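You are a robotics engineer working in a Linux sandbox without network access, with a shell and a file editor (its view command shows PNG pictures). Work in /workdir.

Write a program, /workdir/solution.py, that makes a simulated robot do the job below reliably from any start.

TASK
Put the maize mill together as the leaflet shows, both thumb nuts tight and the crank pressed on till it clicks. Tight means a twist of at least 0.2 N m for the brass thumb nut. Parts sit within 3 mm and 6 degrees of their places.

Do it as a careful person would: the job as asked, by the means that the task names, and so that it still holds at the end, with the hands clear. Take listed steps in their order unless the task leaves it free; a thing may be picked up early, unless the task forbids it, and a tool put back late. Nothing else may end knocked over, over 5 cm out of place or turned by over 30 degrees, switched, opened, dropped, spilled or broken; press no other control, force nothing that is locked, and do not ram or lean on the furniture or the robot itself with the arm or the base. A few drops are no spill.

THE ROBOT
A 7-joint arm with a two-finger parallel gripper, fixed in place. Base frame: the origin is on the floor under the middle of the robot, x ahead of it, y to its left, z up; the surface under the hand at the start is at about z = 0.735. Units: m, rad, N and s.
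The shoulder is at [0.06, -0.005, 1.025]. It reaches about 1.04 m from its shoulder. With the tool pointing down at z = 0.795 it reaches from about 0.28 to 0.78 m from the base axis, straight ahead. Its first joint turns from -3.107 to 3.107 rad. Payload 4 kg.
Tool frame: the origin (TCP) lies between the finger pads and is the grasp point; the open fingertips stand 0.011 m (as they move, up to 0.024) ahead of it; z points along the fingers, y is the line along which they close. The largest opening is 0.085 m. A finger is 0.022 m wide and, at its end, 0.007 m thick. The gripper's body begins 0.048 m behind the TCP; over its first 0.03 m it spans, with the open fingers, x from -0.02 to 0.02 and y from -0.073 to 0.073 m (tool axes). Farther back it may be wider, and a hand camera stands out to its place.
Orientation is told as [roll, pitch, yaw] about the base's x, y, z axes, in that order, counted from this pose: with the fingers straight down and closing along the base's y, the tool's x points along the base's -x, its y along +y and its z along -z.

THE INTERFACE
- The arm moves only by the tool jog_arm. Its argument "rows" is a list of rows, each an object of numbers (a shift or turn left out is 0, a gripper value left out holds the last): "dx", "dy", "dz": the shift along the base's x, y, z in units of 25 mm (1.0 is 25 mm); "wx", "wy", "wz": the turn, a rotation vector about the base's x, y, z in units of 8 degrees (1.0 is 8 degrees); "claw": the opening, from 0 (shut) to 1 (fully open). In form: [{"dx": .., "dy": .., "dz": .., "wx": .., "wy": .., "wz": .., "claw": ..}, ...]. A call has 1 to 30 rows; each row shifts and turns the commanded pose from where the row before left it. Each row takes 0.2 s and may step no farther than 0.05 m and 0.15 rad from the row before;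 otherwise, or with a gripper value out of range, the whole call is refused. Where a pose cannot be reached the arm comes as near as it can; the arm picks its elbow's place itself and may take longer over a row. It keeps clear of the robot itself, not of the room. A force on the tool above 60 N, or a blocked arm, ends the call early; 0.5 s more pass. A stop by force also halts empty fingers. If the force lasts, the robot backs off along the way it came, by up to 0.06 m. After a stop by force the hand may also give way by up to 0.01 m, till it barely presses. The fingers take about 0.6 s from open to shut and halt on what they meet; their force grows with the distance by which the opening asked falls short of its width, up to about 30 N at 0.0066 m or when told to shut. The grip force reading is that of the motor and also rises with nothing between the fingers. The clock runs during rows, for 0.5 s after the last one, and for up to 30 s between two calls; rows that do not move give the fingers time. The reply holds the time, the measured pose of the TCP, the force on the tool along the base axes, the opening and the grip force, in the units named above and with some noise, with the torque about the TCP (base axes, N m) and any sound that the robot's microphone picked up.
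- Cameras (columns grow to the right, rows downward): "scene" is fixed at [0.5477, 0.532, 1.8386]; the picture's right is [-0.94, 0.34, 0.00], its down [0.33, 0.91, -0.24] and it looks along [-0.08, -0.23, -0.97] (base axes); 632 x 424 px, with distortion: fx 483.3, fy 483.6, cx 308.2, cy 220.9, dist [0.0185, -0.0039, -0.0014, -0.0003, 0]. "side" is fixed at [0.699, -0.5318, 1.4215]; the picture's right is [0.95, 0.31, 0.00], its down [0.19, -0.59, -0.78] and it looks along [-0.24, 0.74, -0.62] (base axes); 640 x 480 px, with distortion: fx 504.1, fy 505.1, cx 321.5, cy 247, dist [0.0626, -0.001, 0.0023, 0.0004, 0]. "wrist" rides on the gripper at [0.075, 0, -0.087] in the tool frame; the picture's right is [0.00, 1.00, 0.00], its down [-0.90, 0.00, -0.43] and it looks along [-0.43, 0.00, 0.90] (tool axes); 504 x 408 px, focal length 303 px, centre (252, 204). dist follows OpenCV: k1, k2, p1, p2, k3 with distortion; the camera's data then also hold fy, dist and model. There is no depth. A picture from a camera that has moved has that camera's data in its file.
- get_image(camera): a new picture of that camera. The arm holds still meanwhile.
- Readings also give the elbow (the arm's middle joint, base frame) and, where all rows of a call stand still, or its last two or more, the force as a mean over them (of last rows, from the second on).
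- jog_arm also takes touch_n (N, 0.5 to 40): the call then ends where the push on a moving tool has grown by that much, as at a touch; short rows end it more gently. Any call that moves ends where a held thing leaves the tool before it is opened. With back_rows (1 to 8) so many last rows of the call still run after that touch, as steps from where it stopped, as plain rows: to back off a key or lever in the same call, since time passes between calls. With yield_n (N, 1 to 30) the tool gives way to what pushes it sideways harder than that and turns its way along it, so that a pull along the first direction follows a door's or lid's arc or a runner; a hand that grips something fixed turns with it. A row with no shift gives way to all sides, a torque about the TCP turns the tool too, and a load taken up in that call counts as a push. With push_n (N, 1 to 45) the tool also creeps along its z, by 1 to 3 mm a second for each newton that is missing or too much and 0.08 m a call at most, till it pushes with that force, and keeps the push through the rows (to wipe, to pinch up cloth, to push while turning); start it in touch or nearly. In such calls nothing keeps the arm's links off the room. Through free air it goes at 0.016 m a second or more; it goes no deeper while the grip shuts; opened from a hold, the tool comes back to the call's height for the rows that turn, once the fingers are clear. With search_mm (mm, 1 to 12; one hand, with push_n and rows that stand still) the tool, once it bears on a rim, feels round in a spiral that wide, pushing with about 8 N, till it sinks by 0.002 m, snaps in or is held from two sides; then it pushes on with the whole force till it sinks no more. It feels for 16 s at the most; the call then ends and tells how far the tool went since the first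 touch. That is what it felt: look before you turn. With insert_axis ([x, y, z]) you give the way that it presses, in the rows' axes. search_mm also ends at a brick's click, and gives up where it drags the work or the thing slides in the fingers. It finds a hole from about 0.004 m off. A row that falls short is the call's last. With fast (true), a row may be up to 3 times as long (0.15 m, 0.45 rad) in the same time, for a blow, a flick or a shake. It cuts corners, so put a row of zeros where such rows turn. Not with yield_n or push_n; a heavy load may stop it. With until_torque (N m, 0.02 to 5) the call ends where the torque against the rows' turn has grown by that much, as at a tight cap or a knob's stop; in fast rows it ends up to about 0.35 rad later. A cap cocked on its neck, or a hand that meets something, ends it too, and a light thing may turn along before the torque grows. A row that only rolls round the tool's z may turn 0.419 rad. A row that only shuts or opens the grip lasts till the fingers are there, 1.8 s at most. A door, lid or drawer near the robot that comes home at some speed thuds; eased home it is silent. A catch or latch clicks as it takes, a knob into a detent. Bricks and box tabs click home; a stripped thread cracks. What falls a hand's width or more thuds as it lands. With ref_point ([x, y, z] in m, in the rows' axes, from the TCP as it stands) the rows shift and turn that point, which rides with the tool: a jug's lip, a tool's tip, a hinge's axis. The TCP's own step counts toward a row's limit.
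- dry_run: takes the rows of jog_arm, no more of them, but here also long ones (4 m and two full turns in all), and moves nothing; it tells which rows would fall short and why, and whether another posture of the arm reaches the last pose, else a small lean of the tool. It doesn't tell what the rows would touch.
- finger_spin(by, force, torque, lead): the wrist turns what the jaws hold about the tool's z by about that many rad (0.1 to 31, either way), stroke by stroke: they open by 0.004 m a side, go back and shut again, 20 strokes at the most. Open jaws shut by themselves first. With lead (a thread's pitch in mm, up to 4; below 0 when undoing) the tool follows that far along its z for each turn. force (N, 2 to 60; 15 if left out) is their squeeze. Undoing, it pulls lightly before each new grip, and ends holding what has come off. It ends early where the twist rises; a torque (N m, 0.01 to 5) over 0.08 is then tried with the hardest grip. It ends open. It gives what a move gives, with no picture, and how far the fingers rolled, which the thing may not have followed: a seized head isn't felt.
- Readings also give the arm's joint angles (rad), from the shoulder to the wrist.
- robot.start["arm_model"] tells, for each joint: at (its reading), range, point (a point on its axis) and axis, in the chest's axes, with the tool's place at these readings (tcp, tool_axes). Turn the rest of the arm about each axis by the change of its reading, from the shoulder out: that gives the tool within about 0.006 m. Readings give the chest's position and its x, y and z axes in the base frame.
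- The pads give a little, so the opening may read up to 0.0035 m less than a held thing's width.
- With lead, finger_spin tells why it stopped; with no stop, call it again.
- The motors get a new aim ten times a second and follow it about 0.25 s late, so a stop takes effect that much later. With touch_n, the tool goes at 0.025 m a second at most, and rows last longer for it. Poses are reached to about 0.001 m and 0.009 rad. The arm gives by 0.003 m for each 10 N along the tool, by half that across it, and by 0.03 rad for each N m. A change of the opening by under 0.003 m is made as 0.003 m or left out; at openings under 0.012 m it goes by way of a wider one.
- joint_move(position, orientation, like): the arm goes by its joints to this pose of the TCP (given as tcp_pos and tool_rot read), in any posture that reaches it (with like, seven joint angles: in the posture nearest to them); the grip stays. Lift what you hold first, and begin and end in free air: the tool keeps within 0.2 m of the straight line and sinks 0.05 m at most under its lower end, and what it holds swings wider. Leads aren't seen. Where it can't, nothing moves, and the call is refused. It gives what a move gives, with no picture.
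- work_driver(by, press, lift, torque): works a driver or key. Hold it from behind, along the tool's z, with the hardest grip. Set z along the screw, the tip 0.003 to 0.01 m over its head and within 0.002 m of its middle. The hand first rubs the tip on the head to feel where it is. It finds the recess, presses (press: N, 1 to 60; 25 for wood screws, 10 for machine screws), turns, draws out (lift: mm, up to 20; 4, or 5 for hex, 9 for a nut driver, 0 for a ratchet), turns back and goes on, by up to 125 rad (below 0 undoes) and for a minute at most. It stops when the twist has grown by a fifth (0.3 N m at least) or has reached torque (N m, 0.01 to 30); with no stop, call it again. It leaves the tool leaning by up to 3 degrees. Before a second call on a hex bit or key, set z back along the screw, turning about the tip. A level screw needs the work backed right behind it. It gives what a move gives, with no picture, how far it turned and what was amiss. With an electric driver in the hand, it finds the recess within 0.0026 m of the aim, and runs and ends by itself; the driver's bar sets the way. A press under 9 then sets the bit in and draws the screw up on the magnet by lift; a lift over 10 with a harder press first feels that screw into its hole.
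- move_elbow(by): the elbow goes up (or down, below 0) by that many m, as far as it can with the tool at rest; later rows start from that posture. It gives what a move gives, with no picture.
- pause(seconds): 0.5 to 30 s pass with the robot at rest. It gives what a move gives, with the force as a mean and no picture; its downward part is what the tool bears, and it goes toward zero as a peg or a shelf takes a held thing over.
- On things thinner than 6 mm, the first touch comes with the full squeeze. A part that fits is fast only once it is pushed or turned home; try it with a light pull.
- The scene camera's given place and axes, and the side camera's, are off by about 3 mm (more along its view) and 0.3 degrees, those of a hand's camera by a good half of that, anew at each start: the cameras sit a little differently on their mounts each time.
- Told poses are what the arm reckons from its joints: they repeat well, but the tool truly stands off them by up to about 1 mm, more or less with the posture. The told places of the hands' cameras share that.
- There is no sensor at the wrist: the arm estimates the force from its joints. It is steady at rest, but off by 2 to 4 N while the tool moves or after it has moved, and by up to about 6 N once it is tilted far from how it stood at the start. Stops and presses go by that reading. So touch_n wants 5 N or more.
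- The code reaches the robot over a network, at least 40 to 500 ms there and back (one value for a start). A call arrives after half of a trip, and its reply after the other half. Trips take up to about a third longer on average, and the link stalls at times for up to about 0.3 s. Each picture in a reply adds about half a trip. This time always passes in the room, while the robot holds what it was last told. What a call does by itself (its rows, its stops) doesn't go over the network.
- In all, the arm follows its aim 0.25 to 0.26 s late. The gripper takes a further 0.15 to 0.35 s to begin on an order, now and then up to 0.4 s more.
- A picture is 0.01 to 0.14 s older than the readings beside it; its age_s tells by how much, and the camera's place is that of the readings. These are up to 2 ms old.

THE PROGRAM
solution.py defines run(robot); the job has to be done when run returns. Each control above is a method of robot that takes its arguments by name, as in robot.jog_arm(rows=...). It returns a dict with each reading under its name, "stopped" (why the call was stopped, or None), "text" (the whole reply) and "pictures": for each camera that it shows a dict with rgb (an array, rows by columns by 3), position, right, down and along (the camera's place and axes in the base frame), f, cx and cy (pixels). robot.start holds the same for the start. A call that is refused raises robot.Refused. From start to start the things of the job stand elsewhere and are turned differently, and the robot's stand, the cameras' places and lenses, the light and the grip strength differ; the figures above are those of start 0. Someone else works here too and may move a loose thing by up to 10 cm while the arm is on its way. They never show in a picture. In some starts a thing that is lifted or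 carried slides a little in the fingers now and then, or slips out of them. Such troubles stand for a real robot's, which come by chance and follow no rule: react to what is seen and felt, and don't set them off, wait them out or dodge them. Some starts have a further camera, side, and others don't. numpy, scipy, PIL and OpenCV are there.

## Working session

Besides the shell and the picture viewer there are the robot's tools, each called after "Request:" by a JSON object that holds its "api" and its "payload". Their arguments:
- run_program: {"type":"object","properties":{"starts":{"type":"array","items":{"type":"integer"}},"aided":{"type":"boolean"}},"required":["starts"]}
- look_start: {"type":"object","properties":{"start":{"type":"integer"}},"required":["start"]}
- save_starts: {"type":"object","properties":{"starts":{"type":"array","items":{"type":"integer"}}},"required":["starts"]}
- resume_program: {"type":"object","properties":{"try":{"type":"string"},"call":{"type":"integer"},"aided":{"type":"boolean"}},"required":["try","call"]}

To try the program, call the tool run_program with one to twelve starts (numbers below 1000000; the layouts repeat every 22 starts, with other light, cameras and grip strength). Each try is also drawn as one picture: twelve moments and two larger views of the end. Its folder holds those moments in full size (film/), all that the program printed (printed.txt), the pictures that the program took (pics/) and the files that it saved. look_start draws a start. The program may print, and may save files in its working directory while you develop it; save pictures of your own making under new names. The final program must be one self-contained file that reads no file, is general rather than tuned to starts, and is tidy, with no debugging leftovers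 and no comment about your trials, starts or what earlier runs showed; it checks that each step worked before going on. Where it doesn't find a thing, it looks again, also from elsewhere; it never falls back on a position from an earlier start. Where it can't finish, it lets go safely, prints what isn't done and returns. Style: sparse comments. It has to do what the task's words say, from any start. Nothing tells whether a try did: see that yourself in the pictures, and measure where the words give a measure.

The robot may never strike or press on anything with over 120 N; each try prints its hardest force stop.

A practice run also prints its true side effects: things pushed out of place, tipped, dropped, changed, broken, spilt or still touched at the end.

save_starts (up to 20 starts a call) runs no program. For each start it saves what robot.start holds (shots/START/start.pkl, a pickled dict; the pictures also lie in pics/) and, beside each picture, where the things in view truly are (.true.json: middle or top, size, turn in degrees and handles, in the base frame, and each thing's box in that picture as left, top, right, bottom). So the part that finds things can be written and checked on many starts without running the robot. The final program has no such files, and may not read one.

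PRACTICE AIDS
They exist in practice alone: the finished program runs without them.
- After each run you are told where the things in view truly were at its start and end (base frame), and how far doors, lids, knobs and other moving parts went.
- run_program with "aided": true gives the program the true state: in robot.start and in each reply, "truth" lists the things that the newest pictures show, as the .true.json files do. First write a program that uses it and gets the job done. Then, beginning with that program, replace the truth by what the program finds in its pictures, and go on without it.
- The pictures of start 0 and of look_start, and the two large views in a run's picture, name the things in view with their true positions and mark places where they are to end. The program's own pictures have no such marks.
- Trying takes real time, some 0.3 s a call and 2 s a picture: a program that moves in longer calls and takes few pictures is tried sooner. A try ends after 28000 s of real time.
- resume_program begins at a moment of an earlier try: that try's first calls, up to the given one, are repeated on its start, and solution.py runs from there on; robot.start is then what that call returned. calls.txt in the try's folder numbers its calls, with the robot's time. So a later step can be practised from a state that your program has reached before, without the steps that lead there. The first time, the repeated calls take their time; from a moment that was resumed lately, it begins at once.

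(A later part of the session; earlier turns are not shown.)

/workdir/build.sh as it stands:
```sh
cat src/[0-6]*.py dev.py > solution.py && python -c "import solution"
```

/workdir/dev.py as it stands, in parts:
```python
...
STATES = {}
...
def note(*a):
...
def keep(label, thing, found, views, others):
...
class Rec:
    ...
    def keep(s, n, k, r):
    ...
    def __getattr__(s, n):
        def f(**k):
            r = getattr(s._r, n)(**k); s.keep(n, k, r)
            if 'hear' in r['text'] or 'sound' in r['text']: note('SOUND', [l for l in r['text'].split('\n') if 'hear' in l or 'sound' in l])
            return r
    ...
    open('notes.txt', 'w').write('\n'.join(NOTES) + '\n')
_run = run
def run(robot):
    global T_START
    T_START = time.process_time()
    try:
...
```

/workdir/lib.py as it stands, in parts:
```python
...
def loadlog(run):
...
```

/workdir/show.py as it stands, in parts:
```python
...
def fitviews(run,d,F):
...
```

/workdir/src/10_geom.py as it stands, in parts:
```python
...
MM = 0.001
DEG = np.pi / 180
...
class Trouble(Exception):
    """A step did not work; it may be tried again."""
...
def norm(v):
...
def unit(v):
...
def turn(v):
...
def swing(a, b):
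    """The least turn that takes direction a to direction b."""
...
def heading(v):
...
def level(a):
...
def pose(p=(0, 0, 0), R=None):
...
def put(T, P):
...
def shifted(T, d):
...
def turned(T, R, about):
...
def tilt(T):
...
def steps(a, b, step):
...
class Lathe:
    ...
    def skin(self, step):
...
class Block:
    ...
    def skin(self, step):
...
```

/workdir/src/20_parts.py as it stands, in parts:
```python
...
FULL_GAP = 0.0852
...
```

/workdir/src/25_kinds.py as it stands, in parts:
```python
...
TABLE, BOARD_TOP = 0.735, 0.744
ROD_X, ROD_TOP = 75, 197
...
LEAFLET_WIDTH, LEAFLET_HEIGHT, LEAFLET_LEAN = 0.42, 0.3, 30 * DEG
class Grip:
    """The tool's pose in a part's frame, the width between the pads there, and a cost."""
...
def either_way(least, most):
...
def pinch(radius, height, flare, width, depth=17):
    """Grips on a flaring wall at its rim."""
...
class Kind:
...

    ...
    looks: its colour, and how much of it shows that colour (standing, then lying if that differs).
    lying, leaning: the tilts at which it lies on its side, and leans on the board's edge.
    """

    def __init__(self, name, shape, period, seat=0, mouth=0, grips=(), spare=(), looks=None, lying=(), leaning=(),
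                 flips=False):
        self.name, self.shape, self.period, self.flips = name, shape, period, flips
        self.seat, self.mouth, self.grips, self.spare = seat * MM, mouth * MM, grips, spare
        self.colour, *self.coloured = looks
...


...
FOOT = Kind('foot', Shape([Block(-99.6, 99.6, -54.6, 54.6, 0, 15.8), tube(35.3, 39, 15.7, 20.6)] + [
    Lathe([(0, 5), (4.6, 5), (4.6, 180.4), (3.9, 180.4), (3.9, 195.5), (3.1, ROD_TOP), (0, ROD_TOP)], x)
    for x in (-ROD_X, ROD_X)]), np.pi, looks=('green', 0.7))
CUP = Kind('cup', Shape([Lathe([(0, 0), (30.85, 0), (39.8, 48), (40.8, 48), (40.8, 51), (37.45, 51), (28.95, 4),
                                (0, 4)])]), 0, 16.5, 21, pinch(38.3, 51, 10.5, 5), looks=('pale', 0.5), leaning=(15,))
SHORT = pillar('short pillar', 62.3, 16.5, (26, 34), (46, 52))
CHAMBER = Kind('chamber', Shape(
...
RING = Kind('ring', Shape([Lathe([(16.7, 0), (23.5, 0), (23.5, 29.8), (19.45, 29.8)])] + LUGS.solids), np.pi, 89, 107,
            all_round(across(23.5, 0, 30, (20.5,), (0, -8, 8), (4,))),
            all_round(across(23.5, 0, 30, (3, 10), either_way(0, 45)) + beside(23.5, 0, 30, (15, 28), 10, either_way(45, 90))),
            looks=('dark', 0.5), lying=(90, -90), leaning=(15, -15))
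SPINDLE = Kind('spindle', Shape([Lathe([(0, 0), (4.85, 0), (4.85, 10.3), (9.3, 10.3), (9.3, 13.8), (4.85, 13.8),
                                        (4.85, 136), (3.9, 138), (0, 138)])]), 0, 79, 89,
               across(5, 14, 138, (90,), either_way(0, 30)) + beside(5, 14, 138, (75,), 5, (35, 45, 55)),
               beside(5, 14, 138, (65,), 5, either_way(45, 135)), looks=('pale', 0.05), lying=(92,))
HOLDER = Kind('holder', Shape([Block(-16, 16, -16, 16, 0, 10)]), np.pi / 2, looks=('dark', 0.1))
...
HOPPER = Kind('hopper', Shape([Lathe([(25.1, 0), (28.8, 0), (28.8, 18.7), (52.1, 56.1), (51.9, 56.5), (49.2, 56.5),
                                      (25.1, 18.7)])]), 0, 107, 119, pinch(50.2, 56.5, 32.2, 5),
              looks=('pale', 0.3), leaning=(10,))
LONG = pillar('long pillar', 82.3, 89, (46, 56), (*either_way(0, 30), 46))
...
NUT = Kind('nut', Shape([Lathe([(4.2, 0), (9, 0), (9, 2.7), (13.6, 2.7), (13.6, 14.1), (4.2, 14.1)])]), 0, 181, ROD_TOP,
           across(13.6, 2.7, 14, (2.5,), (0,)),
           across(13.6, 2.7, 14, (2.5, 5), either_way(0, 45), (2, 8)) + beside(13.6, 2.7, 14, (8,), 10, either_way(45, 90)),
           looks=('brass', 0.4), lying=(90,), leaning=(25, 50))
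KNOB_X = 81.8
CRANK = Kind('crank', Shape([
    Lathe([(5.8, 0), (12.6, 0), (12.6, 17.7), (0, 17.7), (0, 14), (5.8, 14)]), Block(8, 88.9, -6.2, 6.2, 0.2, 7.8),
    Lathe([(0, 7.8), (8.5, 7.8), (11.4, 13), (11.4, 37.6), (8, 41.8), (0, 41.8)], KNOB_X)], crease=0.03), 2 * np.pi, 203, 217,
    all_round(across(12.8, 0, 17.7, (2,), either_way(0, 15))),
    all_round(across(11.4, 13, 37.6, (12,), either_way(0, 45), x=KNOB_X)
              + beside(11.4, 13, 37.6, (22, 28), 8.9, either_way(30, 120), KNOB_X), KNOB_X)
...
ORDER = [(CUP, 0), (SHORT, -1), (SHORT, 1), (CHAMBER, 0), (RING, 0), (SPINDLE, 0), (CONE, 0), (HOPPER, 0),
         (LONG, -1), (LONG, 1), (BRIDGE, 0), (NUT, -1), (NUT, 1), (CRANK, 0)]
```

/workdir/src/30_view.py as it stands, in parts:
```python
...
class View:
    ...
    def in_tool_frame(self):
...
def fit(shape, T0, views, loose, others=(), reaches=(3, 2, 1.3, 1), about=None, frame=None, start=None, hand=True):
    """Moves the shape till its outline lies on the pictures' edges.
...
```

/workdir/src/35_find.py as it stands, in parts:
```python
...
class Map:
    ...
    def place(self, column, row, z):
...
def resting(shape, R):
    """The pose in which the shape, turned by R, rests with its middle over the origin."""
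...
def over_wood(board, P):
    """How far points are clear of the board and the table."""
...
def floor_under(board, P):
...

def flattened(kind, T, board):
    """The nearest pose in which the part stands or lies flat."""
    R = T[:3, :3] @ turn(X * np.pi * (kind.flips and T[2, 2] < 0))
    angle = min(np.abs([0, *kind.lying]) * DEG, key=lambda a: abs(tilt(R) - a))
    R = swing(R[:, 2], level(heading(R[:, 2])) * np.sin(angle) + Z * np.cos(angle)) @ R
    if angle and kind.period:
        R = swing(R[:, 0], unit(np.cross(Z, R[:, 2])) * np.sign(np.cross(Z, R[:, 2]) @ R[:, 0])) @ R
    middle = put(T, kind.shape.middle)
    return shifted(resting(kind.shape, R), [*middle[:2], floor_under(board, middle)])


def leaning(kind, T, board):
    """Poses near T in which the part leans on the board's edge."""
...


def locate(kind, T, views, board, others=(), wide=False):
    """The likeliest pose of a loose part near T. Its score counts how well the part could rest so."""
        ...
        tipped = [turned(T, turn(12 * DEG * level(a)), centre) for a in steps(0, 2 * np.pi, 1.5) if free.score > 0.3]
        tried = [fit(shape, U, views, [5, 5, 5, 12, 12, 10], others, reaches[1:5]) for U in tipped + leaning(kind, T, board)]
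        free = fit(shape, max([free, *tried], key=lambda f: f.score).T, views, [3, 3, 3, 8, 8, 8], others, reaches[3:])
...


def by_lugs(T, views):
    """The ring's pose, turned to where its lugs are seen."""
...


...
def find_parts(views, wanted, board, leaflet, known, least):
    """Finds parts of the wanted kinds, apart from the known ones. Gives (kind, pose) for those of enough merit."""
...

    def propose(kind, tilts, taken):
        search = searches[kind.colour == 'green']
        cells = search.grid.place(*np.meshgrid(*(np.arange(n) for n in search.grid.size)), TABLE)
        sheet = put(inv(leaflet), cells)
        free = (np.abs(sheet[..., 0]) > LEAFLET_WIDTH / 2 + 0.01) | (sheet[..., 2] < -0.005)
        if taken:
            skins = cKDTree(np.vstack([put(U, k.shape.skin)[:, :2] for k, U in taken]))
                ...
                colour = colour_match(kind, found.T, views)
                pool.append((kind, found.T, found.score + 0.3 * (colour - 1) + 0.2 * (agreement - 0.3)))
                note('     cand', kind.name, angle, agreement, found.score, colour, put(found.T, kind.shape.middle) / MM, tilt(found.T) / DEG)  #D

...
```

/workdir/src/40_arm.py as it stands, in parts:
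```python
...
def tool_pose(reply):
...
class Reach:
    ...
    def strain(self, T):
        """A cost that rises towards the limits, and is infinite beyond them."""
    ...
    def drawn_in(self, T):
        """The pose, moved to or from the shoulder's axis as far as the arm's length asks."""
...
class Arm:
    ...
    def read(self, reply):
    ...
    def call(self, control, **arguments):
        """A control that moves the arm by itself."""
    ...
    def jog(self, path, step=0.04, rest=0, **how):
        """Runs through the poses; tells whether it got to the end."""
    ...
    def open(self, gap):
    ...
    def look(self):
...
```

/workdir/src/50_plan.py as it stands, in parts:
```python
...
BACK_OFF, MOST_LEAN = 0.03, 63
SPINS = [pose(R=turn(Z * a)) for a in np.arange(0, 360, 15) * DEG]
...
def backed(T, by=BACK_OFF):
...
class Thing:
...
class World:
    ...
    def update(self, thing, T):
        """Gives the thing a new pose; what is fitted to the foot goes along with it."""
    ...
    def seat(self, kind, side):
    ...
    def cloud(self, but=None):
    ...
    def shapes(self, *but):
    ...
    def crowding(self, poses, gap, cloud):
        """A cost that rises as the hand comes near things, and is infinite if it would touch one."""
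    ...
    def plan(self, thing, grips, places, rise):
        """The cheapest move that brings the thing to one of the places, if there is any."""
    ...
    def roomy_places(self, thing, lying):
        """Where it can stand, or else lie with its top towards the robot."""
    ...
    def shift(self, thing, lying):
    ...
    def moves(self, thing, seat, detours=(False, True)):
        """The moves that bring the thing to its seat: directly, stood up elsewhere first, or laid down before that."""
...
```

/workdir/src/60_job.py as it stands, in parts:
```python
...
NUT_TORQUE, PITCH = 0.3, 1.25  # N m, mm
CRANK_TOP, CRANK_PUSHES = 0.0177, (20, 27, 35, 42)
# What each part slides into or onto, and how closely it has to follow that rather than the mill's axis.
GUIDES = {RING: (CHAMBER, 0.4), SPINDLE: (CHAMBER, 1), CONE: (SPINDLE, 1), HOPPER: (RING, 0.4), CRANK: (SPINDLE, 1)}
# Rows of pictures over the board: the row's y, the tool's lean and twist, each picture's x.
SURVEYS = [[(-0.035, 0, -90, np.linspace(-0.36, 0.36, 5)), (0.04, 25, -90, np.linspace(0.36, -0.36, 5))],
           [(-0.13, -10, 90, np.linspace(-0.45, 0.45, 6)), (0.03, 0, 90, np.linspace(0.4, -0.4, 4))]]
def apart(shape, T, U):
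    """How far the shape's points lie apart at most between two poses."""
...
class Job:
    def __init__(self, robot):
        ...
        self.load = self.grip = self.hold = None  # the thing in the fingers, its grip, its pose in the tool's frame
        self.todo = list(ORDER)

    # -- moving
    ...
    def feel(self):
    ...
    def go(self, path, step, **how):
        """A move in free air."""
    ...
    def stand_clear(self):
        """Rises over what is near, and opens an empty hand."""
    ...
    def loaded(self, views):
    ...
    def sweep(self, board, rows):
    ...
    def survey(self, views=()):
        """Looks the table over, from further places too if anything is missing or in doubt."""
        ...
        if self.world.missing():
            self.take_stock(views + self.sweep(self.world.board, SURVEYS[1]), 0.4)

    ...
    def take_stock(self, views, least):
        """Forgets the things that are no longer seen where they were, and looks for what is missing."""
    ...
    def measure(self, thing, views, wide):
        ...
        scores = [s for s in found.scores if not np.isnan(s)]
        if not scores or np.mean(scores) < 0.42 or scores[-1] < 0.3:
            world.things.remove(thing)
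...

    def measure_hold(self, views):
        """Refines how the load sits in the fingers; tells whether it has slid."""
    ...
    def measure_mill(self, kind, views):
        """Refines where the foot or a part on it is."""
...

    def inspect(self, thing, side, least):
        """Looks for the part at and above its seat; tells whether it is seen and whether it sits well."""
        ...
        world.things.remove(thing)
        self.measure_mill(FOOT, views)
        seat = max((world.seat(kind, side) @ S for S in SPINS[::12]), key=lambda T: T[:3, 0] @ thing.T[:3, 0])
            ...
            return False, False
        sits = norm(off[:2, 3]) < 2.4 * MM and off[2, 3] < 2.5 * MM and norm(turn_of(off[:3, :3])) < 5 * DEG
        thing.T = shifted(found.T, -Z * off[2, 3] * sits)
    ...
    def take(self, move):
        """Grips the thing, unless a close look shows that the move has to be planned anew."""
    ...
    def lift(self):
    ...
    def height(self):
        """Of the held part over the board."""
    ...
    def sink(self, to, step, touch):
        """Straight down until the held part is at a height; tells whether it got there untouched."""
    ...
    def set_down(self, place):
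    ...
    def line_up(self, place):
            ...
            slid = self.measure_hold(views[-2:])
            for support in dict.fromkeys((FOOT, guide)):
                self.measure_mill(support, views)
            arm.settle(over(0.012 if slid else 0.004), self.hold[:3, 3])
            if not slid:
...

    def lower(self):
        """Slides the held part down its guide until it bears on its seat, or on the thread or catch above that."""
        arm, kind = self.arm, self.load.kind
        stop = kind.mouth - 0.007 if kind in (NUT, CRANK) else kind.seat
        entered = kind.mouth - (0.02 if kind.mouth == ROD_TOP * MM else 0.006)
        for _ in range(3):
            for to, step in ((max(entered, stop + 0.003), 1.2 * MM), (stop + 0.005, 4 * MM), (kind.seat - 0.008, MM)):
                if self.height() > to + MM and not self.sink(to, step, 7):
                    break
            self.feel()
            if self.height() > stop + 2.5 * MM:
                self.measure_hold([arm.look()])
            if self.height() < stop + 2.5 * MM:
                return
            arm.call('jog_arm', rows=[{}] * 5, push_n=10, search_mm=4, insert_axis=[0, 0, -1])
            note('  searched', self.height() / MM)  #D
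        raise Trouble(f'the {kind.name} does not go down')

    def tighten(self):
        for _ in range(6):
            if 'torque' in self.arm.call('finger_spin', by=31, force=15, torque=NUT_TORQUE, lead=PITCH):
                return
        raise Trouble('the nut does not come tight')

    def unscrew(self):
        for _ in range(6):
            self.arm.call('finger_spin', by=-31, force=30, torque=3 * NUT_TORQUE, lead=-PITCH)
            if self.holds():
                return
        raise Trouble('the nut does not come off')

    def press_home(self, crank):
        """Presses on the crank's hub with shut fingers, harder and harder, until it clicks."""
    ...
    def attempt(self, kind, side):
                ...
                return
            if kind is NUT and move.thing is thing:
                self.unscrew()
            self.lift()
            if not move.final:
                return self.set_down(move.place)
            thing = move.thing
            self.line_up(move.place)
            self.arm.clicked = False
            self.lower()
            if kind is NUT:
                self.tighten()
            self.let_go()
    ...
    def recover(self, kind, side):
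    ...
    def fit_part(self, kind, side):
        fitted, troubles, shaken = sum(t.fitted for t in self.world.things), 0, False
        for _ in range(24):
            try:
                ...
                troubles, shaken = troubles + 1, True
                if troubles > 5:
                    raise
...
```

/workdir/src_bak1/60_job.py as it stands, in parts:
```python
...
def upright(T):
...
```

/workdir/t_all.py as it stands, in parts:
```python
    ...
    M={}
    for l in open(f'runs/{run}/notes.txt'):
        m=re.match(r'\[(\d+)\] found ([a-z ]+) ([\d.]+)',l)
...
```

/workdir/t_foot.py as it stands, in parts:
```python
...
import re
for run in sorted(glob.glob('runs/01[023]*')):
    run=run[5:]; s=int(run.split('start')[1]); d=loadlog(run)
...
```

```bash
cd /workdir && rm -rf src_bak3 && cp -r src src_bak3 && python - <<'E'
import re
p='src/60_job.py'; s=open(p).read()
a=s.index("    def measure_hold(self, views):"); b=s.index("    def inspect(self")
s=s[:a]+'''    def weigh_hold(self, views):
        """Fits the load to these views as it was held, and as it may have slid."""
        shape, before = self.load.kind.shape, self.hold
        views = [v.in_tool_frame() for v in views]
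        tcp, down = put(inv(before), 0 * X), unit(-self.arm.at[2, :3] * [1, 0, 1])
        starts = [inv(self.grip.T)] + [turned(shifted(before, down * d * MM), turn(Y * a * DEG), 0 * X)
                                       for d in np.arange(-6, 25, 3) for a in (-8, 0, 8)]
        frame = np.c_[np.cross(Y, down), Y, down]
        still = fit(shape, before, views, FIRM, about=tcp)
        slid = max((fit(shape, before, views, [1, 0.4, 8, 0.5, 5, 1], (), (5, 3, 2, 1.3, 1), tcp, frame, U)
                    for U in starts), key=lambda f: f.score - 2 * apart(shape, f.T, before))
        keep('still', Thing(self.load.kind, before), still, views, [])  #D
        keep(' slid', Thing(self.load.kind, before), slid, views, [])  #D
        return still, slid

    def measure_hold(self, views, in_free_air=True):
        """Refines how the load sits in the fingers; tells whether it has slid."""
        arm, shape, before = self.arm, self.load.kind.shape, self.hold
        still, slid = self.weigh_hold(views[-1:])
        if in_free_air and slid.score > still.score + 0.08:
            # Edges behind the load can pass for a slide, but they shift when the hand does.
            here = arm.aim
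            self.go([arm.reach.drawn_in(shifted(here, 0.02 * Z))], 0.01)
            views = [*views, arm.look()]
            arm.jog([here], 0.005, touch_n=8)
            still, slid = self.weigh_hold(views[-2:])
            note('SECOND LOOK', self.load.kind.name, np.array(still.scores), np.array(slid.scores))  #D
        if still.count > 40 and max(still.score, slid.score) < 0.28:
            raise Trouble(f'the {self.load.kind.name} is not seen in the fingers')
        moved = slid.score > still.score + 0.06 and min(np.subtract(slid.scores, still.scores)) > 0.03
        views = [v.in_tool_frame() for v in views]
        if moved:
            scores = [fit(shape, T, views, [0] * 6, reaches=(1,)).scores for T in (before, slid.T)]
            views = [v for v, old, new in zip(views, *scores) if new >= old]
            note('SLID', self.load.kind.name, len(views), self.arm.gap / MM)  #D
        found = fit(shape, slid.T if moved else before, views, FIRM, about=put(inv(before), 0 * X))
        keep('hold', Thing(self.load.kind, before), found, views, [])  #D
        self.hold = found.T
        return moved

    def measure_foot(self, views):
        """Refines where the foot is. Unless it has clearly moved, its sightings are evened out."""
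        world, foot, views = self.world, self.world.one(FOOT), self.loaded(views)
        self.sightings = [p for p in self.sightings if norm(p - foot.T[:3, 3]) < 4 * MM]
        usual = pose(np.median(self.sightings or [foot.T[:3, 3]], axis=0), upright(foot.T)[:3, :3])
        near, far = (fit(FOOT.shape, usual, views, [2, 2, 0.4, 0.05, 0.05, 1], world.shapes(foot, self.load), reaches,
                         about=0 * X) for reaches in ((1.3, 1), (4, 3, 2, 1.3, 1)))
        if far.score > max(near.score + 0.12, 0.4) and far.count > 400:
            self.sightings = []
        found = near if len(self.sightings) > 2 else far
        keep('mill', foot, found, views, world.shapes(foot, self.load))  #D
        if found.score > 0.4:
            self.sightings.append(found.T[:3, 3])
            world.update(foot, pose((found.T[:3, 3] + np.median(self.sightings, axis=0)) / 2, found.T[:3, :3]))
        elif found.count > 400:
            raise Trouble('the mill has moved')

    def measure_guide(self, guide, views):
        world, views = self.world, self.loaded(views)
        found = fit(guide.kind.shape, upright(guide.T), views, [1, 1, 0.5, 1, 1, 1], world.shapes(guide, self.load),
                    (4, 3, 2, 1.3, 1), about=0 * X)
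        keep('mill', guide, found, views, world.shapes(guide, self.load))  #D
        if found.score > 0.4:
            world.update(guide, found.T)

'''+s[b:]
s=s.replace("self.measure_mill(FOOT, views)","self.measure_foot(views)")
s=s.replace('''            for support in dict.fromkeys((FOOT, guide)):
                self.measure_mill(support, views)
''','''            self.measure_foot(views)
            if guide is not FOOT:
                self.measure_guide(world.one(guide), views)
''')
s=s.replace("CRANK_TOP, CRANK_PUSHES = 0.0177, (20, 27, 35, 42)\n","CRANK_TOP, CRANK_PUSHES = 0.0177, (20, 27, 35, 42)\nFIRM = [0.3, 0.3, 0.3, 0.2, 0.15, 0.5]  # how far a held part strays unless it slides: mm and degrees\n")
s=s.replace("        self.todo = list(ORDER)\n","        self.todo, self.sightings, self.searches = list(ORDER), [], 0\n")
s=s.replace('''            self.take_stock(views + self.sweep(self.world.board, SURVEYS[1]), 0.4)''','''            aside = min(self.searches, 1) * 0.04 * level(2.4 * self.searches)
            self.searches += 1
            self.take_stock(views + self.sweep(shifted(self.world.board, aside), SURVEYS[1]), 0.4)''')
s=s.replace('''        sits = norm(off[:2, 3]) < 2.4 * MM and off[2, 3] < 2.5 * MM''','''        play = 4 * MM if kind.on_rod else 2.4 * MM  # a rod holds a part closer than the eye can tell
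        sits = norm(off[:2, 3]) < play and off[2, 3] < 2.5 * MM''')
a=s.index("    def lower(self):"); b=s.index("    def tighten(self)")
s=s[:a]+'''    def lower(self):
        """Slides the held part down; tells whether it came to bear on its seat, or on the thread or catch above that."""
        arm, kind = self.arm, self.load.kind
        stop = kind.mouth - 0.007 if kind in (NUT, CRANK) else kind.seat
        entered = kind.mouth - (0.02 if kind.on_rod else 0.006)
        stretches = (max(entered, stop + 0.003), 1.2 * MM), (stop + 0.005, 4 * MM), (kind.seat - 0.008, MM)
        arm.clicked = False
        for _ in range(3):
            missed = all(self.height() < to + MM or self.sink(to, step, 7) for to, step in stretches)
            self.feel()
            if missed:
                return False
            if self.height() > stop + 2.5 * MM:
                self.measure_hold([arm.look()], in_free_air=False)
            if self.height() < stop + 2.5 * MM:
                return True
            arm.call('jog_arm', rows=[{}] * 5, push_n=10, search_mm=4, insert_axis=[0, 0, -1])
            note('  searched', self.height() / MM)  #D
        return False

    def insert(self, place):
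        for _ in range(3):
            self.line_up(place)
            if self.lower():
                return
            note('MISSED', self.load.kind.name)  #D
        raise Trouble(f'the {self.load.kind.name} does not go to its place')

'''+s[b:]
a=s.index("    def unscrew(self):"); b=s.index("    def press_home(self")
s=s[:a]+s[b:]
s=s.replace('''            if kind is NUT and move.thing is thing:
                self.unscrew()
            self.lift()
            if not move.final:
                return self.set_down(move.place)
            thing = move.thing
            self.line_up(move.place)
            self.arm.clicked = False
            self.lower()
            if kind is NUT:
''','''            if kind is NUT and move.thing is thing and move.final:
                self.lower()
            else:
                self.lift()
                if not move.final:
                    return self.set_down(move.place)
                self.insert(move.place)
            thing = move.thing
            if kind is NUT:
''')
s=s.replace("for _ in range(24):","for _ in range(48):").replace("if troubles > 5:","if troubles > 9:")
s=s.replace("np.mean(scores) < 0.42 or","np.mean(scores) < 0.42 - thing.kind.faint or")
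open(p,'w').write(s)

p='src/25_kinds.py'; s=open(p).read()
s=s.replace('''                 flips=False):
        self.name, self.shape, self.period, self.flips = name, shape, period, flips
''','''                 flips=False, faint=0.0):
        self.name, self.shape, self.period, self.flips = name, shape, period, flips
        self.on_rod, self.faint = mouth == ROD_TOP, faint
''')
s=s.replace('''    lying, leaning: the tilts at which it lies on its side, and leans on the board's edge.
''','''    lying, leaning: the tilts at which it lies on its side, and leans on the board's edge.
    faint: how much less its outline scores, as it mirrors the wood.
''')
s=s.replace("looks=('pale', 0.05), lying=(92,))","looks=('pale', 0.05, 0.3), lying=(92,), faint=0.07)")
open(p,'w').write(s)

p='src/35_find.py'; s=open(p).read()
s=s.replace('''        tried = [fit(shape, U, views,''','''        tipped += [turned(free.T, turn(np.pi * Z), put(free.T, shape.middle))] * bool(abs(T[2, 2]) < 0.5)
        tried = [fit(shape, U, views,''')
s=s.replace("found.score + 0.3 * (colour - 1) + 0.2 * (agreement - 0.3)))","found.score + kind.faint + 0.3 * (colour - 1) + 0.2 * (agreement - 0.3)))")
open(p,'w').write(s)
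E
sh build.sh; cat t_find.py | head -40; grep -n "measure_mill" src/*
```

```text
from truth import *
import lib
verbose='-v' in sys.argv
M={}
def nt(*a):
    if a[0]=='found': M[a[1],round(a[3][0],3)]=a[2]
    if verbose: print(*[f'{x:.2f}' if isinstance(x,float) else x.round(3) if isinstance(x,np.ndarray) else x for x in a])
lib.note=nt
for run in [a for a in sys.argv[1:] if a[0]!='-']:
    s=int(run.split('start')[1]); vs=runviews(run,11); t=time.time()
    B=find_board(vs+[runscene(run)]); f=fit(BOARD,B,vs,[10,10,2,.1,.1,2],reaches=(8,5,3,2,1.3,1)); B=f.T
    LL=find_leaflet(vs+[runscene(run)],B); L=inv(B)@LL
    wanted=[FOOT]+[STAND if k is SPINDLE else k for k,_ in ORDER]
    got=find_parts(vs,wanted,B,LL,[],.4); tp=true_parts(s); out=[]
    for kind,T in got:
        k2=SPINDLE if kind is STAND else kind; m=M[kind.name,round(put(T,kind.shape.middle)[0],3)]
        d,x=min([(norm(put(T,kind.shape.middle)-cc),x) for k,cc,x in tp if k is k2] or [(9,dict(tilt=0))],key=lambda a:a[0])
        tl=tilt(T)/DEG; e=min(abs(tl-x['tilt']),abs(180-tl-x['tilt']) if kind.flips else 99)
        if d>.004 or e>2 or m<.58 or verbose: out.append(f"{kind.name} m{m:.2f} d{d/MM:.0f} t{tl:.0f}/{x['tilt']};")
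    print('==',run,len(got),'missing',[k.name for k in set(wanted) if wanted.count(k)>sum(g[0] is k for g in got)],'leaflet',L[:2,3].round(2),round(heading(L[:,0])/DEG),f'{time.time()-t:.0f}s',*out,flush=True)
```

```bash
cd /workdir && sed -i 's/found.score + kind.faint + 0.3 \* (colour - 1) + 0.2 \* (agreement - 0.3)))/merit))/; s/^                pool.append((kind, found.T, merit))/                merit = found.score + kind.faint * bool(angle) + 0.3 * (colour - 1) + 0.2 * (agreement - 0.3)\n&/' src/35_find.py && sh build.sh && cat > t_lost.py <<'E'
# usage: t_lost.py run step kind fit# ...   : redo the search for a lost part in the views of a stock fit
from st import *
from show import fitviews
import lib
def nt(*a):
    if a[0]=='found' or (a[0].strip()=='cand' and a[4]>.3): print(*[f'{x:.2f}' if isinstance(x,float) else x.round(3) if isinstance(x,np.ndarray) else x for x in a])
lib.note=nt
run,step,kind=sys.argv[1],int(sys.argv[2]),KINDS[sys.argv[3]]; d=loadlog(run); j=jobat(run,step); w=j.world
for n in sys.argv[4:]:
    F=d['fits'][int(n)]; vs=fitviews(run,d,F); print('--',n,len(vs))
    known=[(KINDS[k],T) for k,T in F['others']+[(F['kind'],F['T0'])] if k!=kind.name]
    find_parts(vs,[kind],w.board,d['states'][step]['leaflet'],known,.4)
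E
grep -E "stock foot" runs/013_start58/notes.txt | cut -c1-30 | head -8 | tr '\n' ' '
cat > t_hold.py <<'E'
from st import *
from show import fitviews
import lib
lib.keep=lambda *a:None
class A: pass
for run in sorted(glob.glob('runs/01[023]*')):
    run=run[5:]; d=loadlog(run); Fs=d['fits']; notes=open(f'runs/{run}/notes.txt').read().split('\n')
    for i,l in enumerate(notes):
        if 'SLID' not in l: continue
        n=int(notes[i-1].split('#')[1].split()[0]); F=Fs[n]
        nxt=[k for k in range(n+2,min(n+8,len(Fs))) if Fs[k]['label']=='still' and Fs[k]['kind']==F['kind']]
        if not nxt or F['kind']=='crank': continue
        v=fitviews(run,d,F)+fitviews(run,d,Fs[nxt[0]])
        j=Job.__new__(Job); j.load=Thing(KINDS[F['kind']],None); j.hold=F['T0']; j.grip=A(); j.grip.T=inv(F['T0']); j.arm=A()
        j.arm.at=tool_pose(d['log'][F['views'][0][0]-1][2])
        still,slid=j.weigh_hold(v)
        moved = slid.score > still.score + 0.06 and min(np.subtract(slid.scores, still.scores)) > 0.03
        print(run,n,F['kind'],np.round(still.scores,2),np.round(slid.scores,2),moved,'by',round(apart(j.load.kind.shape,slid.T,j.hold)/MM,1),'was',round(apart(j.load.kind.shape,F['T'],j.hold)/MM,1),flush=True)
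E
python t_hold.py
```

```text
[45]   #7 stock foot 0.73 [0.7 [319]   #112 stock foot 0.80 [ [343]   #122 stock foot 0.74 [ [366]   #132 stock foot 0.80 [ [390]   #142 stock foot 0.74 [ [413]   #152 stock foot 0.80 [ [437]   #162 stock foot 0.74 [ [465]   #173 stock foot 0.80 [ 010_start47 156 long pillar [0.53 0.62] [0.59 0.67] False by 1.7 was 7.3
010_start47 159 long pillar [0.52 0.56] [0.66 0.57] False by 7.0 was 7.1
010_start47 207 nut [0.34 0.37] [0.8 0.8] True by 3.5 was 3.5
010_start50 135 cone [0.49 0.47] [0.67 0.69] True by 3.4 was 3.5
010_start50 188 long pillar [0.71 0.71] [0.74 0.74] False by 1.1 was 1.1
010_start51 21 short pillar [0.37 0.41] [0.81 0.85] True by 18.4 was 18.4
012_start68 33 short pillar [0.6  0.68] [0.74 0.76] True by 1.0 was 0.9
012_start68 131 spindle [0.54 0.59] [0.63 0.71] True by 3.4 was 3.0
013_start57 83 spindle [0.48 0.59] [0.51 0.59] False by 2.2 was 16.4
013_start57 86 spindle [0.33 0.28] [0.43 0.51] True by 3.2 was 16.3
013_start57 91 spindle [0.43 0.29] [0.66 0.56] True by 3.8 was 4.4
013_start57 96 spindle [0.5  0.39] [0.69 0.55] True by 4.8 was 4.9
013_start58 248 hopper [0.46 0.42] [0.51 0.48] False by 2.4 was 2.9
013_start58 252 hopper [0.47 0.5 ] [0.59 0.53] False by 3.2 was 3.2
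013_start61 205 long pillar [0.56 0.57] [0.64 0.64] True by 2.3 was 2.0
013_start64 18 short pillar [0.7 0.4] [0.83 0.83] True by 9.2 was 9.2
013_start65 67 ring [0.32 0.33] [0.58 0.56] True by 7.3 was 7.5
013_start66 97 spindle [0.41 0.47] [0.68 0.63] True by 11.2 was 10.7
013_start66 220 nut [0.58 0.52] [0.69 0.68] True by 2.6 was 2.8
013_start73 67 ring [0.64 0.59] [0.78 0.75] True by 3.1 was 3.1
013_start73 167 cone [0.48 0.43] [0.53 0.52] True by 2.1 was 2.0
013_start75 94 spindle [0.7  0.75] [0.8  0.81] True by 2.8 was 2.7
013_start75 198 nut [0.59 0.57] [0.69 0.66] True by 3.9 was 3.4
013_start90 58 short pillar [0.72 0.71] [0.8  0.74] False by 1.5 was 1.6
013_start90 114 ring [0.48 0.46] [0.66 0.66] True by 4.1 was 4.1
```

```bash
cd /workdir && cat > t1.py <<'E'
from st import *
from show import fitviews
import lib
lib.keep=lambda *a:None
class A: pass
run='013_start57'; d=loadlog(run); Fs=d['fits']
for a,b in ((90,78),(90,85),(95,85),(100,85),(90,82)):
    v=fitviews(run,d,Fs[a])+fitviews(run,d,Fs[b]); F=Fs[82]
    j=Job.__new__(Job); j.load=Thing(SPINDLE,None); j.hold=F['T0']; j.grip=A(); j.grip.T=inv(F['T0']); j.arm=A(); j.arm.at=tool_pose(d['log'][263][2])
    still,slid=j.weigh_hold(v); print(a,b,np.round(still.scores,2),np.round(slid.scores,2),round(apart(SPINDLE.shape,slid.T,j.hold)/MM,1))
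E
python t1.py; python t_lost.py 013_start58 5 spindle 112 122 132 142 152
```

```text
90 78 [0.35 0.59] [0.47 0.55] 1.5
90 85 [0.34 0.59] [0.48 0.55] 1.5
95 85 [0.22 0.6 ] [0.37 0.53] 1.8
100 85 [0.24 0.6 ] [0.5  0.45] 2.2
90 82 [0.35 0.49] [0.58 0.42] 5.1
-- 112 10
     cand spindle 92 0.43 0.51 1 [  42.546 -544.78   750.987] 92.05
     cand spindle 92 0.37 0.39 1 [ 271.433 -759.016  742.342] 92.01
found spindle 0.60 [ 0.043 -0.545  0.751] 92.05
-- 122 20
     cand spindle 92 0.39 0.30 1 [  29.779 -553.183  749.765] 92.01
     cand spindle 92 0.36 0.35 0.85 [ 266.941 -758.912  742.495] 91.99
     cand spindle 92 0.34 0.35 0.81 [ 294.783 -758.834  742.691] 92.00
-- 132 10
     cand spindle 92 0.43 0.50 1 [  42.625 -544.824  750.955] 92.02
     cand spindle 92 0.37 0.38 0.58 [ 273.208 -758.98   742.406] 92.00
found spindle 0.60 [ 0.043 -0.545  0.751] 92.02
-- 142 20
     cand spindle 92 0.45 0.42 1 [  42.543 -544.448  750.494] 92.05
     cand spindle 92 0.36 0.34 0.85 [ 266.256 -758.971  742.485] 91.98
     cand spindle 92 0.33 0.34 0.81 [ 294.675 -758.902  742.682] 92.00
found spindle 0.52 [ 0.043 -0.544  0.75 ] 92.05
-- 152 10
     cand spindle 92 0.37 0.42 1 [  33.493 -557.125  749.568] 92.03
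     cand spindle 92 0.36 0.37 1 [ 270.615 -758.738  742.521] 92.01
found spindle 0.50 [ 0.033 -0.557  0.75 ] 92.03
```

```bash
cd /workdir && python - <<'E'
p='src/35_find.py'; s=open(p).read()
a=s.index("def flattened("); b=s.index("def leaning(")
s=s[:a]+'''def flattened(kind, T, board):
    """The nearest pose in which the part stands or lies flat."""
    R = T[:3, :3] @ turn(X * np.pi * (kind.flips and T[2, 2] < 0))
    angle = min(np.abs([0, 180 * kind.overturns, *kind.lying]), key=lambda a: abs(tilt(R) - a * DEG))
    R = swing(R[:, 2], level(heading(R[:, 2])) * np.sin(angle * DEG) + Z * np.cos(angle * DEG)) @ R
    if angle % 180 and kind.period:
        R = swing(R[:, 0], unit(np.cross(Z, R[:, 2])) * np.sign(np.cross(Z, R[:, 2]) @ R[:, 0])) @ R
    middle = put(T, kind.shape.middle)
    return shifted(resting(kind.shape, R), [*middle[:2], floor_under(board, middle)])


'''+s[b:]
a=s.index("def locate("); b=s.index("def by_lugs(")
s=s[:a]+'''def fit_resting(kind, T, views, board, others, wide):
    """The likeliest pose of a loose part near T. Its score counts how well the part could rest so."""
    shape, centre = kind.shape, put(T, kind.shape.middle)
    reaches = (6, 4, 3, 2, 1.3, 1)
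    free = fit(shape, T, views, [4, 4, 3, 5, 5, 6], others, reaches)
    if wide and free.score < 0.7:
        starts = leaning(kind, T, board)
        if free.score > 0.3:
            starts += [turned(T, turn(12 * DEG * level(a)), centre) for a in steps(0, 2 * np.pi, 1.5)]
        if free.score > 0.25 and abs(T[2, 2]) < 0.5:
            starts += [free.T @ pose(Z * d) for d in (-0.012, 0.012)]
        tried = [fit(shape, U, views, [5, 5, 5, 12, 12, 10], others, reaches[1:5]) for U in starts]
        free = fit(shape, max([free, *tried], key=lambda f: f.score).T, views, [3, 3, 3, 8, 8, 8], others, reaches[3:])
    fits = [free] + [fit(shape, flattened(kind, U, board), views, [3, 3, 0.7, 0.2, 0.2, 5], others, reaches[2:])
                     for U in (free.T, T)[:1 + wide]]
    for found in fits:
        gap = over_wood(board, put(found.T, shape.skin)).min() / MM
        found.score -= 0.04 * (found is free) + 0.02 * max(-gap - 2, min(gap - 2, 4), 0)
    return max(fits, key=lambda f: f.score)


def locate(kind, T, views, board, others=(), wide=False):
    """As fit_resting; a wide search also tries the part end for end."""
    fits = [fit_resting(kind, T, views, board, others, wide)]
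    if wide and fits[0].score > 0.25 and not kind.flips and (kind.overturns or abs(T[2, 2]) < 0.3):
        fits.append(fit_resting(kind, fits[0].T @ kind.flip, views, board, others, wide))
        note('     cand ends', kind.name, [(round(float(f.score), 2), round(tilt(f.T) / DEG)) for f in fits])  #D
    return max(fits, key=lambda f: f.score)


'''+s[b:]
s=s.replace('''        sheet = put(inv(leaflet), cells)
        free = (np.abs(sheet[..., 0]) > LEAFLET_WIDTH / 2 + 0.01) | (sheet[..., 2] < -0.005)
''','''        free = off_leaflet(cells)
''')
s=s.replace('''    def propose(kind, tilts, taken):''','''    def off_leaflet(P):
        sheet = put(inv(leaflet), P * [1, 1, 0] + TABLE * Z)
        return (np.abs(sheet[..., 0]) > LEAFLET_WIDTH / 2 + 0.01) | (sheet[..., 2] < -0.005)

    def propose(kind, tilts, taken):''')
s=s.replace("                pool.append((kind, found.T, merit))","                pool.append((kind, found.T, merit * off_leaflet(put(found.T, kind.shape.middle))))")
open(p,'w').write(s)

p='src/25_kinds.py'; s=open(p).read()
s=s.replace('''                 flips=False, faint=0.0):
        self.name, self.shape, self.period, self.flips = name, shape, period, flips
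        self.on_rod, self.faint = mouth == ROD_TOP, faint
        self.seat, self.mouth, self.grips, self.spare = seat * MM, mouth * MM, grips, spare
        self.colour, *self.coloured = looks
        self.lying, self.leaning = lying, leaning
        self.flip = pose(Z * shape.skin[:, 2].max(), turn(X * np.pi))
''','''                 flips=False, overturns=False, faint=0.0):
        self.name, self.shape, self.period, self.faint = name, shape, period, faint
        self.seat, self.mouth, self.on_rod = seat * MM, mouth * MM, mouth == ROD_TOP
        self.colour, *self.coloured = looks
        self.lying, self.leaning, self.flips, self.overturns = lying, leaning, flips, overturns
        self.flip = pose(Z * shape.skin[:, 2].max(), turn(X * np.pi))
        self.grips, self.spare = grips, [*spare, *(Grip(self.flip @ g.T, g.width, g.cost) for g in spare if overturns)]
''')
s=s.replace('''    faint: how much less''','''    flips: either end may be up. overturns: it can come to rest upside down, which is wrong.
    faint: how much less''')
s=s.replace("pinch(38.3, 51, 10.5, 5), looks=('pale', 0.5), leaning=(15,))","pinch(38.3, 51, 10.5, 5),\n           looks=('pale', 0.5), lying=(78.3,), leaning=(15,))")
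s=s.replace("looks=('pale', 0.3), leaning=(10,))","looks=('pale', 0.3), lying=(67.4,), leaning=(10,))")
s=s.replace("lying=(90, -90), leaning=(15, -15))","lying=(90, -90), leaning=(15, -15), overturns=True)")
s=s.replace("either_way(0, 45), (2, 8))","either_way(0, 45), (2, 4, 8))")
s=s.replace("lying=(90,), leaning=(25, 50))","lying=(90,), leaning=(25, 50), overturns=True)")
open(p,'w').write(s)
E
sh build.sh; python t_lost.py 013_start58 5 spindle 112 122 152
cat > t_ends.py <<'E'
from st import *
from show import fitviews
import lib
R={}
for run in sys.argv[1:]:
    d=loadlog(run); B=d['states'][0]['board']
    for F in d['fits']:
        if F['label']=='measure' and F['kind'] in('nut','ring') and len(F['views'])==2 and F['T'][2,2]>.9:
            k=KINDS[F['kind']]; vs=fitviews(run,d,F); o=[(KINDS[n].shape,T) for n,T in F['others']]
            a=fit_resting(k,F['T'],vs,B,o,True); b=fit_resting(k,a.T@k.flip,vs,B,o,True)
            R.setdefault(k.name,[]).append(f'{a.score:.2f}/{b.score-a.score:+.2f}'+('' if b.T[2,2]<0 else 'u'))
for k in R: print(k,*R[k])
E
python t_ends.py 013_start{58,59,61,62,64,65} > o1.txt & python t_ends.py 013_start{66,73,75,78,90} 012_start56; wait; cat o1.txt
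```

```text
-- 112 10
     cand spindle 92 0.43 0.50 1 [  42.504 -544.811  751.001] 92.05
     cand spindle 92 0.37 0.41 1 [ 257.951 -758.849  742.567] 92.02
found spindle 0.60 [ 0.043 -0.545  0.751] 92.05
-- 122 20
     cand spindle 92 0.39 0.44 1 [  42.596 -544.465  750.783] 92.09
     cand spindle 92 0.36 0.35 1 [ 267.275 -758.938  742.51 ] 91.98
     cand spindle 92 0.34 0.35 0.81 [ 294.783 -758.834  742.691] 92.00
found spindle 0.52 [ 0.043 -0.544  0.751] 92.09
-- 152 10
     cand spindle 92 0.37 0.45 1 [  45.217 -548.17   749.261] 92.03
     cand spindle 92 0.36 0.38 1 [ 258.538 -758.735  742.48 ] 92.01
found spindle 0.54 [ 0.045 -0.548  0.749] 92.03
ring 0.72/-0.19 0.72/-0.20 0.69/-0.18 0.73/-0.23 0.73/-0.06u 0.69/-0.20 0.71/-0.21
nut 0.69/-0.23 0.53/-0.16 0.66/-0.21 0.65/-0.26 0.71/-0.21 0.62/-0.22 0.60/-0.13 0.70/-0.00u 0.66/-0.25 0.65/-0.24 0.63/-0.21 0.66/-0.25
ring 0.71/-0.04u 0.77/-0.06u 0.77/-0.23 0.70/-0.22 0.73/-0.20 0.68/-0.22
nut 0.61/-0.01u 0.55/-0.17 0.71/-0.01u 0.67/-0.01u 0.63/-0.21 0.70/-0.21 0.63/-0.28 0.65/-0.29 0.63/-0.29 0.64/-0.30 0.63/-0.29 0.64/-0.20 0.56/+0.01u 0.59/-0.20 0.73/-0.00u 0.70/-0.20 0.60/-0.00u 0.60/-0.21 0.65/-0.27 0.63/-0.24 0.63/-0.23 0.59/-0.19
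```

```bash
cd /workdir && python - <<'E'
p='src/35_find.py'; s=open(p).read()
s=s.replace('''    return max(fits, key=lambda f: f.score)


def by_lugs''','''    return max(fits, key=lambda f: f.score + 0.06 * (f.T[2, 2] < -0.5))  # upside down, more edges have to be found


def by_lugs''')
open(p,'w').write(s)
p='dev.py'; s=open(p).read()
s=s.replace('''            r = getattr(s._r, n)(**k); s.keep(n, k, r)
''','''            if n == 'jog_arm' and ARMED and len(k['rows']) > 8 and 'touch_n' not in k:
                i = RNG.integers(3, min(len(k['rows']) - 3, 18)); w = ARMED.pop()
                rows = [dict(r) for r in k['rows'][:i + 5]]; rows[i]['claw'] = min((w + .012) / FULL_GAP, 1)
                r = dict(s._r.jog_arm(rows=rows)); r['stopped'] = 'test drop'; s.keep(n, k, r); note('DROP at row', i, r['tcp_pos'])
                return r
            r = getattr(s._r, n)(**k); s.keep(n, k, r)
''')
s=s.replace('''_run = run
def run(robot):
    global T_START
''','''ARMED = []
STRESS = json.load(open('/workdir/stress')) if os.path.exists('/workdir/stress') else {}
_lift, _begin = Job.lift, Job.begin
def lift(job):
    _lift(job)
    if STRESS and STATES and RNG.random() < STRESS['p']: ARMED[:] = [job.grip.width]
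def begin(job):
    _begin(job)
    w, done = job.world, []
    for kind, p in zip((NUT, RING, HOPPER, CUP), STRESS.get('prelude', ())):
        if RNG.random() > p: continue
        try:
            thing = w.one(kind)
            for stage in range(1 + kind.overturns):
                for _ in range(3):
                    move = w.plan(thing, kind.spare, [P @ kind.flip for P in w.roomy_places(thing, False)], .02) if stage else w.shift(thing, True)
                    note('PRELUDE', kind.name, stage, move and move.place[:3, 3])
                    if not move: break
                    if job.take(move):
                        job.lift(); job.set_down(move.place); break
            done.append(thing)
        except Trouble as t:
            note('PRELUDE failed', t); job.recover(kind, 0)
    if done:
        job.stand_clear(); views = job.sweep(w.board, SURVEYS[0])
        w.things = [t for t in w.things if t not in done]; job.survey(views)
Job.lift, Job.begin = lift, begin
_run = run
def run(robot):
    global T_START, RNG
    RNG = np.random.default_rng(int(abs(sum(robot.start['joint angles'])) * 1e4))
''')
open(p,'w').write(s)
E
sh build.sh; cat > t1.py <<'E'
from st import *
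for run in ('013_start59','013_start62','013_start75'):
  j=jobat(run,0); w=j.world
  for kind in (NUT,RING,HOPPER,CUP):
    t=w.one(kind); was=t.T; t0=time.time(); m=w.shift(t,True); out=[m and round(m.cost,1)]
    if m:
        t.T=m.place
        if kind.overturns:
            m=w.plan(t,kind.spare,[P@kind.flip for P in w.roomy_places(t,False)],.02); out.append(m and round(m.cost,1))
            if m: t.T=m.place
        t1=time.time(); way=w.moves(t,w.seat(kind,1 if kind is NUT else 0)); out+=['tilt',round(tilt(t.T)/DEG),[(round(x.cost,1),round(tilt(x.place)/DEG)) for x in way],round(time.time()-t1)]
    t.T=was; print(run,kind.name,*out,flush=True)
E
python t1.py
```

```text
013_start59 nut 11.5 13.0 tilt 180 [(np.float64(12.3), 90), (np.float64(11.9), 0), (np.float64(6.3), 0)] 13
013_start59 ring 6.8 7.4 tilt 180 [(np.float64(7.0), 90), (np.float64(7.0), 0), (np.float64(5.2), 0)] 12
013_start59 hopper 3.8 tilt 67 [(np.float64(3.8), 0)] 0
013_start59 cup None
013_start62 nut 12.8 12.6 tilt 180 [] 12
013_start62 ring 6.6 None tilt 90 [(np.float64(6.6), 0), (np.float64(5.1), 0)] 5
013_start62 hopper 3.8 tilt 67 [(np.float64(3.7), 0)] 0
013_start62 cup None
013_start75 nut 10.9 None tilt 90 [(np.float64(11.5), 0), (np.float64(6.3), 0)] 1
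013_start75 ring 7.4 7.8 tilt 180 [(np.float64(7.1), 90), (np.float64(7.5), 0), (np.float64(5.2), 0)] 10
013_start75 hopper 3.9 tilt 67 [(np.float64(3.9), 0)] 0
013_start75 cup None
```

```bash
cd /workdir && cat > t1.py <<'E'
from st import *
j=jobat('013_start62',0); w=j.world
def why(kind,P,g,cloud):
    T=P@g.T; own=put(P,kind.shape.skin); lean=(np.pi-tilt(T))/DEG
    if lean>MOST_LEAN: return None
    s=[w.reach.strain(U) for U in (T,backed(T))]
    way=[T,backed(T,.015)]+[shifted(backed(T),z*Z) for z in np.arange(0,.21,.02)]
    return round(lean),np.round([max(s),w.crowding([T],g.width+.005,own),w.crowding([T],g.opening,cloud),w.crowding(way,g.opening,own),w.crowding(way,g.opening,cloud)],1)
t=w.one(CUP); cloud=w.cloud(t); pl=w.roomy_places(t,True); print(len(pl))
for P in pl[4:8]:
    for i,g in enumerate(CUP.grips):
        r=why(CUP,P,g,cloud)
        if r: print(i,r)
t=w.one(NUT); cloud=w.cloud(t); P0=w.roomy_places(t,False)[0]@NUT.flip; pl=w.roomy_places(t,True)
for i,g in enumerate(NUT.spare):
    a=[why(NUT,P0@S,g,cloud) for S in SPINS]; a=[x for x in a if x]; b=[x for x in (why(NUT,P,g,cloud) for P in pl) if x]
    if a and b: print(i,round(g.cost,1),min(a,key=lambda x:np.minimum(x[1],99).sum()),min(b,key=lambda x:np.minimum(x[1],99).sum()))
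E
python t1.py
```

```text
28
4 (49, array([inf, inf, 0.1, 1.3, 0.1]))
5 (49, array([2.2, inf, 0.1, 1.3, 0.1]))
0 (49, array([2.2, inf, 0.1, 1.3, 0.1]))
9 (49, array([inf, inf, 0.1, 1.3, 0.1]))
44 3.8 (45, array([1.5, 1.8, 1.7, 1.7, 1.7])) (45, array([1.2, 1.9, 2. , 1.7, 2. ]))
45 2.8 (45, array([1.5, 1.8, 1.7, 1.7, 1.7])) (45, array([1.1, inf, inf, inf, inf]))
46 3.8 (30, array([0.6, 1.8, 1.7, 1.6, 1.7])) (60, array([inf, inf, inf, inf, inf]))
47 3.6 (30, array([0.6, 1.8, 1.7, 1.6, 1.7])) (60, array([inf, inf, inf, inf, inf]))
48 3.1 (30, array([0.6, 1.8, 1.7, 1.6, 1.7])) (60, array([inf, inf, inf, inf, inf]))
58 3.8 (30, array([0.5, 1.8, 1.6, 1.6, 1.6])) (60, array([inf, 2.1, 2.6, 1.9, 2.7]))
59 3.6 (30, array([0.5, 1.8, 1.6, 1.6, 1.6])) (60, array([inf, 2.4, 3.1, 2.3, 3.2]))
60 3.1 (30, array([0.4, 1.8, 1.6, 1.6, 1.6])) (60, array([inf, inf, inf, inf, inf]))
61 3.8 (45, array([inf, 1.9, 1.8, 1.7, 1.8])) (45, array([2.3, 1.8, 1.7, 1.6, 1.7]))
62 2.8 (45, array([inf, 1.9, 1.8, 1.7, 1.8])) (45, array([2.3, inf, inf, inf, inf]))
63 3.8 (45, array([1.5, 1.7, 1.1, 1.2, 1.1])) (45, array([1.2, inf, inf, inf, inf]))
64 4.5 (30, array([0.6, 1.7, 1.1, 1.1, 1.1])) (60, array([inf, inf, inf, inf, inf]))
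74 4.5 (30, array([0.5, 1.7, 1. , 1.1, 1. ])) (60, array([inf, inf, inf, inf, inf]))
75 3.8 (45, array([inf, 1.7, 1.2, 1.2, 1.2])) (45, array([2.4, inf, inf, inf, inf]))
80 2.3 (60, array([1.2, inf, inf, inf, inf])) (30, array([0.1, 1.8, 1.3, 1.3, 1.3]))
81 2.5 (45, array([0.9, inf, inf, inf, inf])) (45, array([1. , 1.9, 1.8, 1.5, 1.8]))
82 2.5 (45, array([0.2, inf, inf, inf, inf])) (45, array([2.2, 1.8, 1.5, 1.4, 1.5]))
83 2.3 (60, array([0.2, inf, inf, inf, inf])) (30, array([1.3, 1.8, 1.3, 1.4, 1.3]))
```

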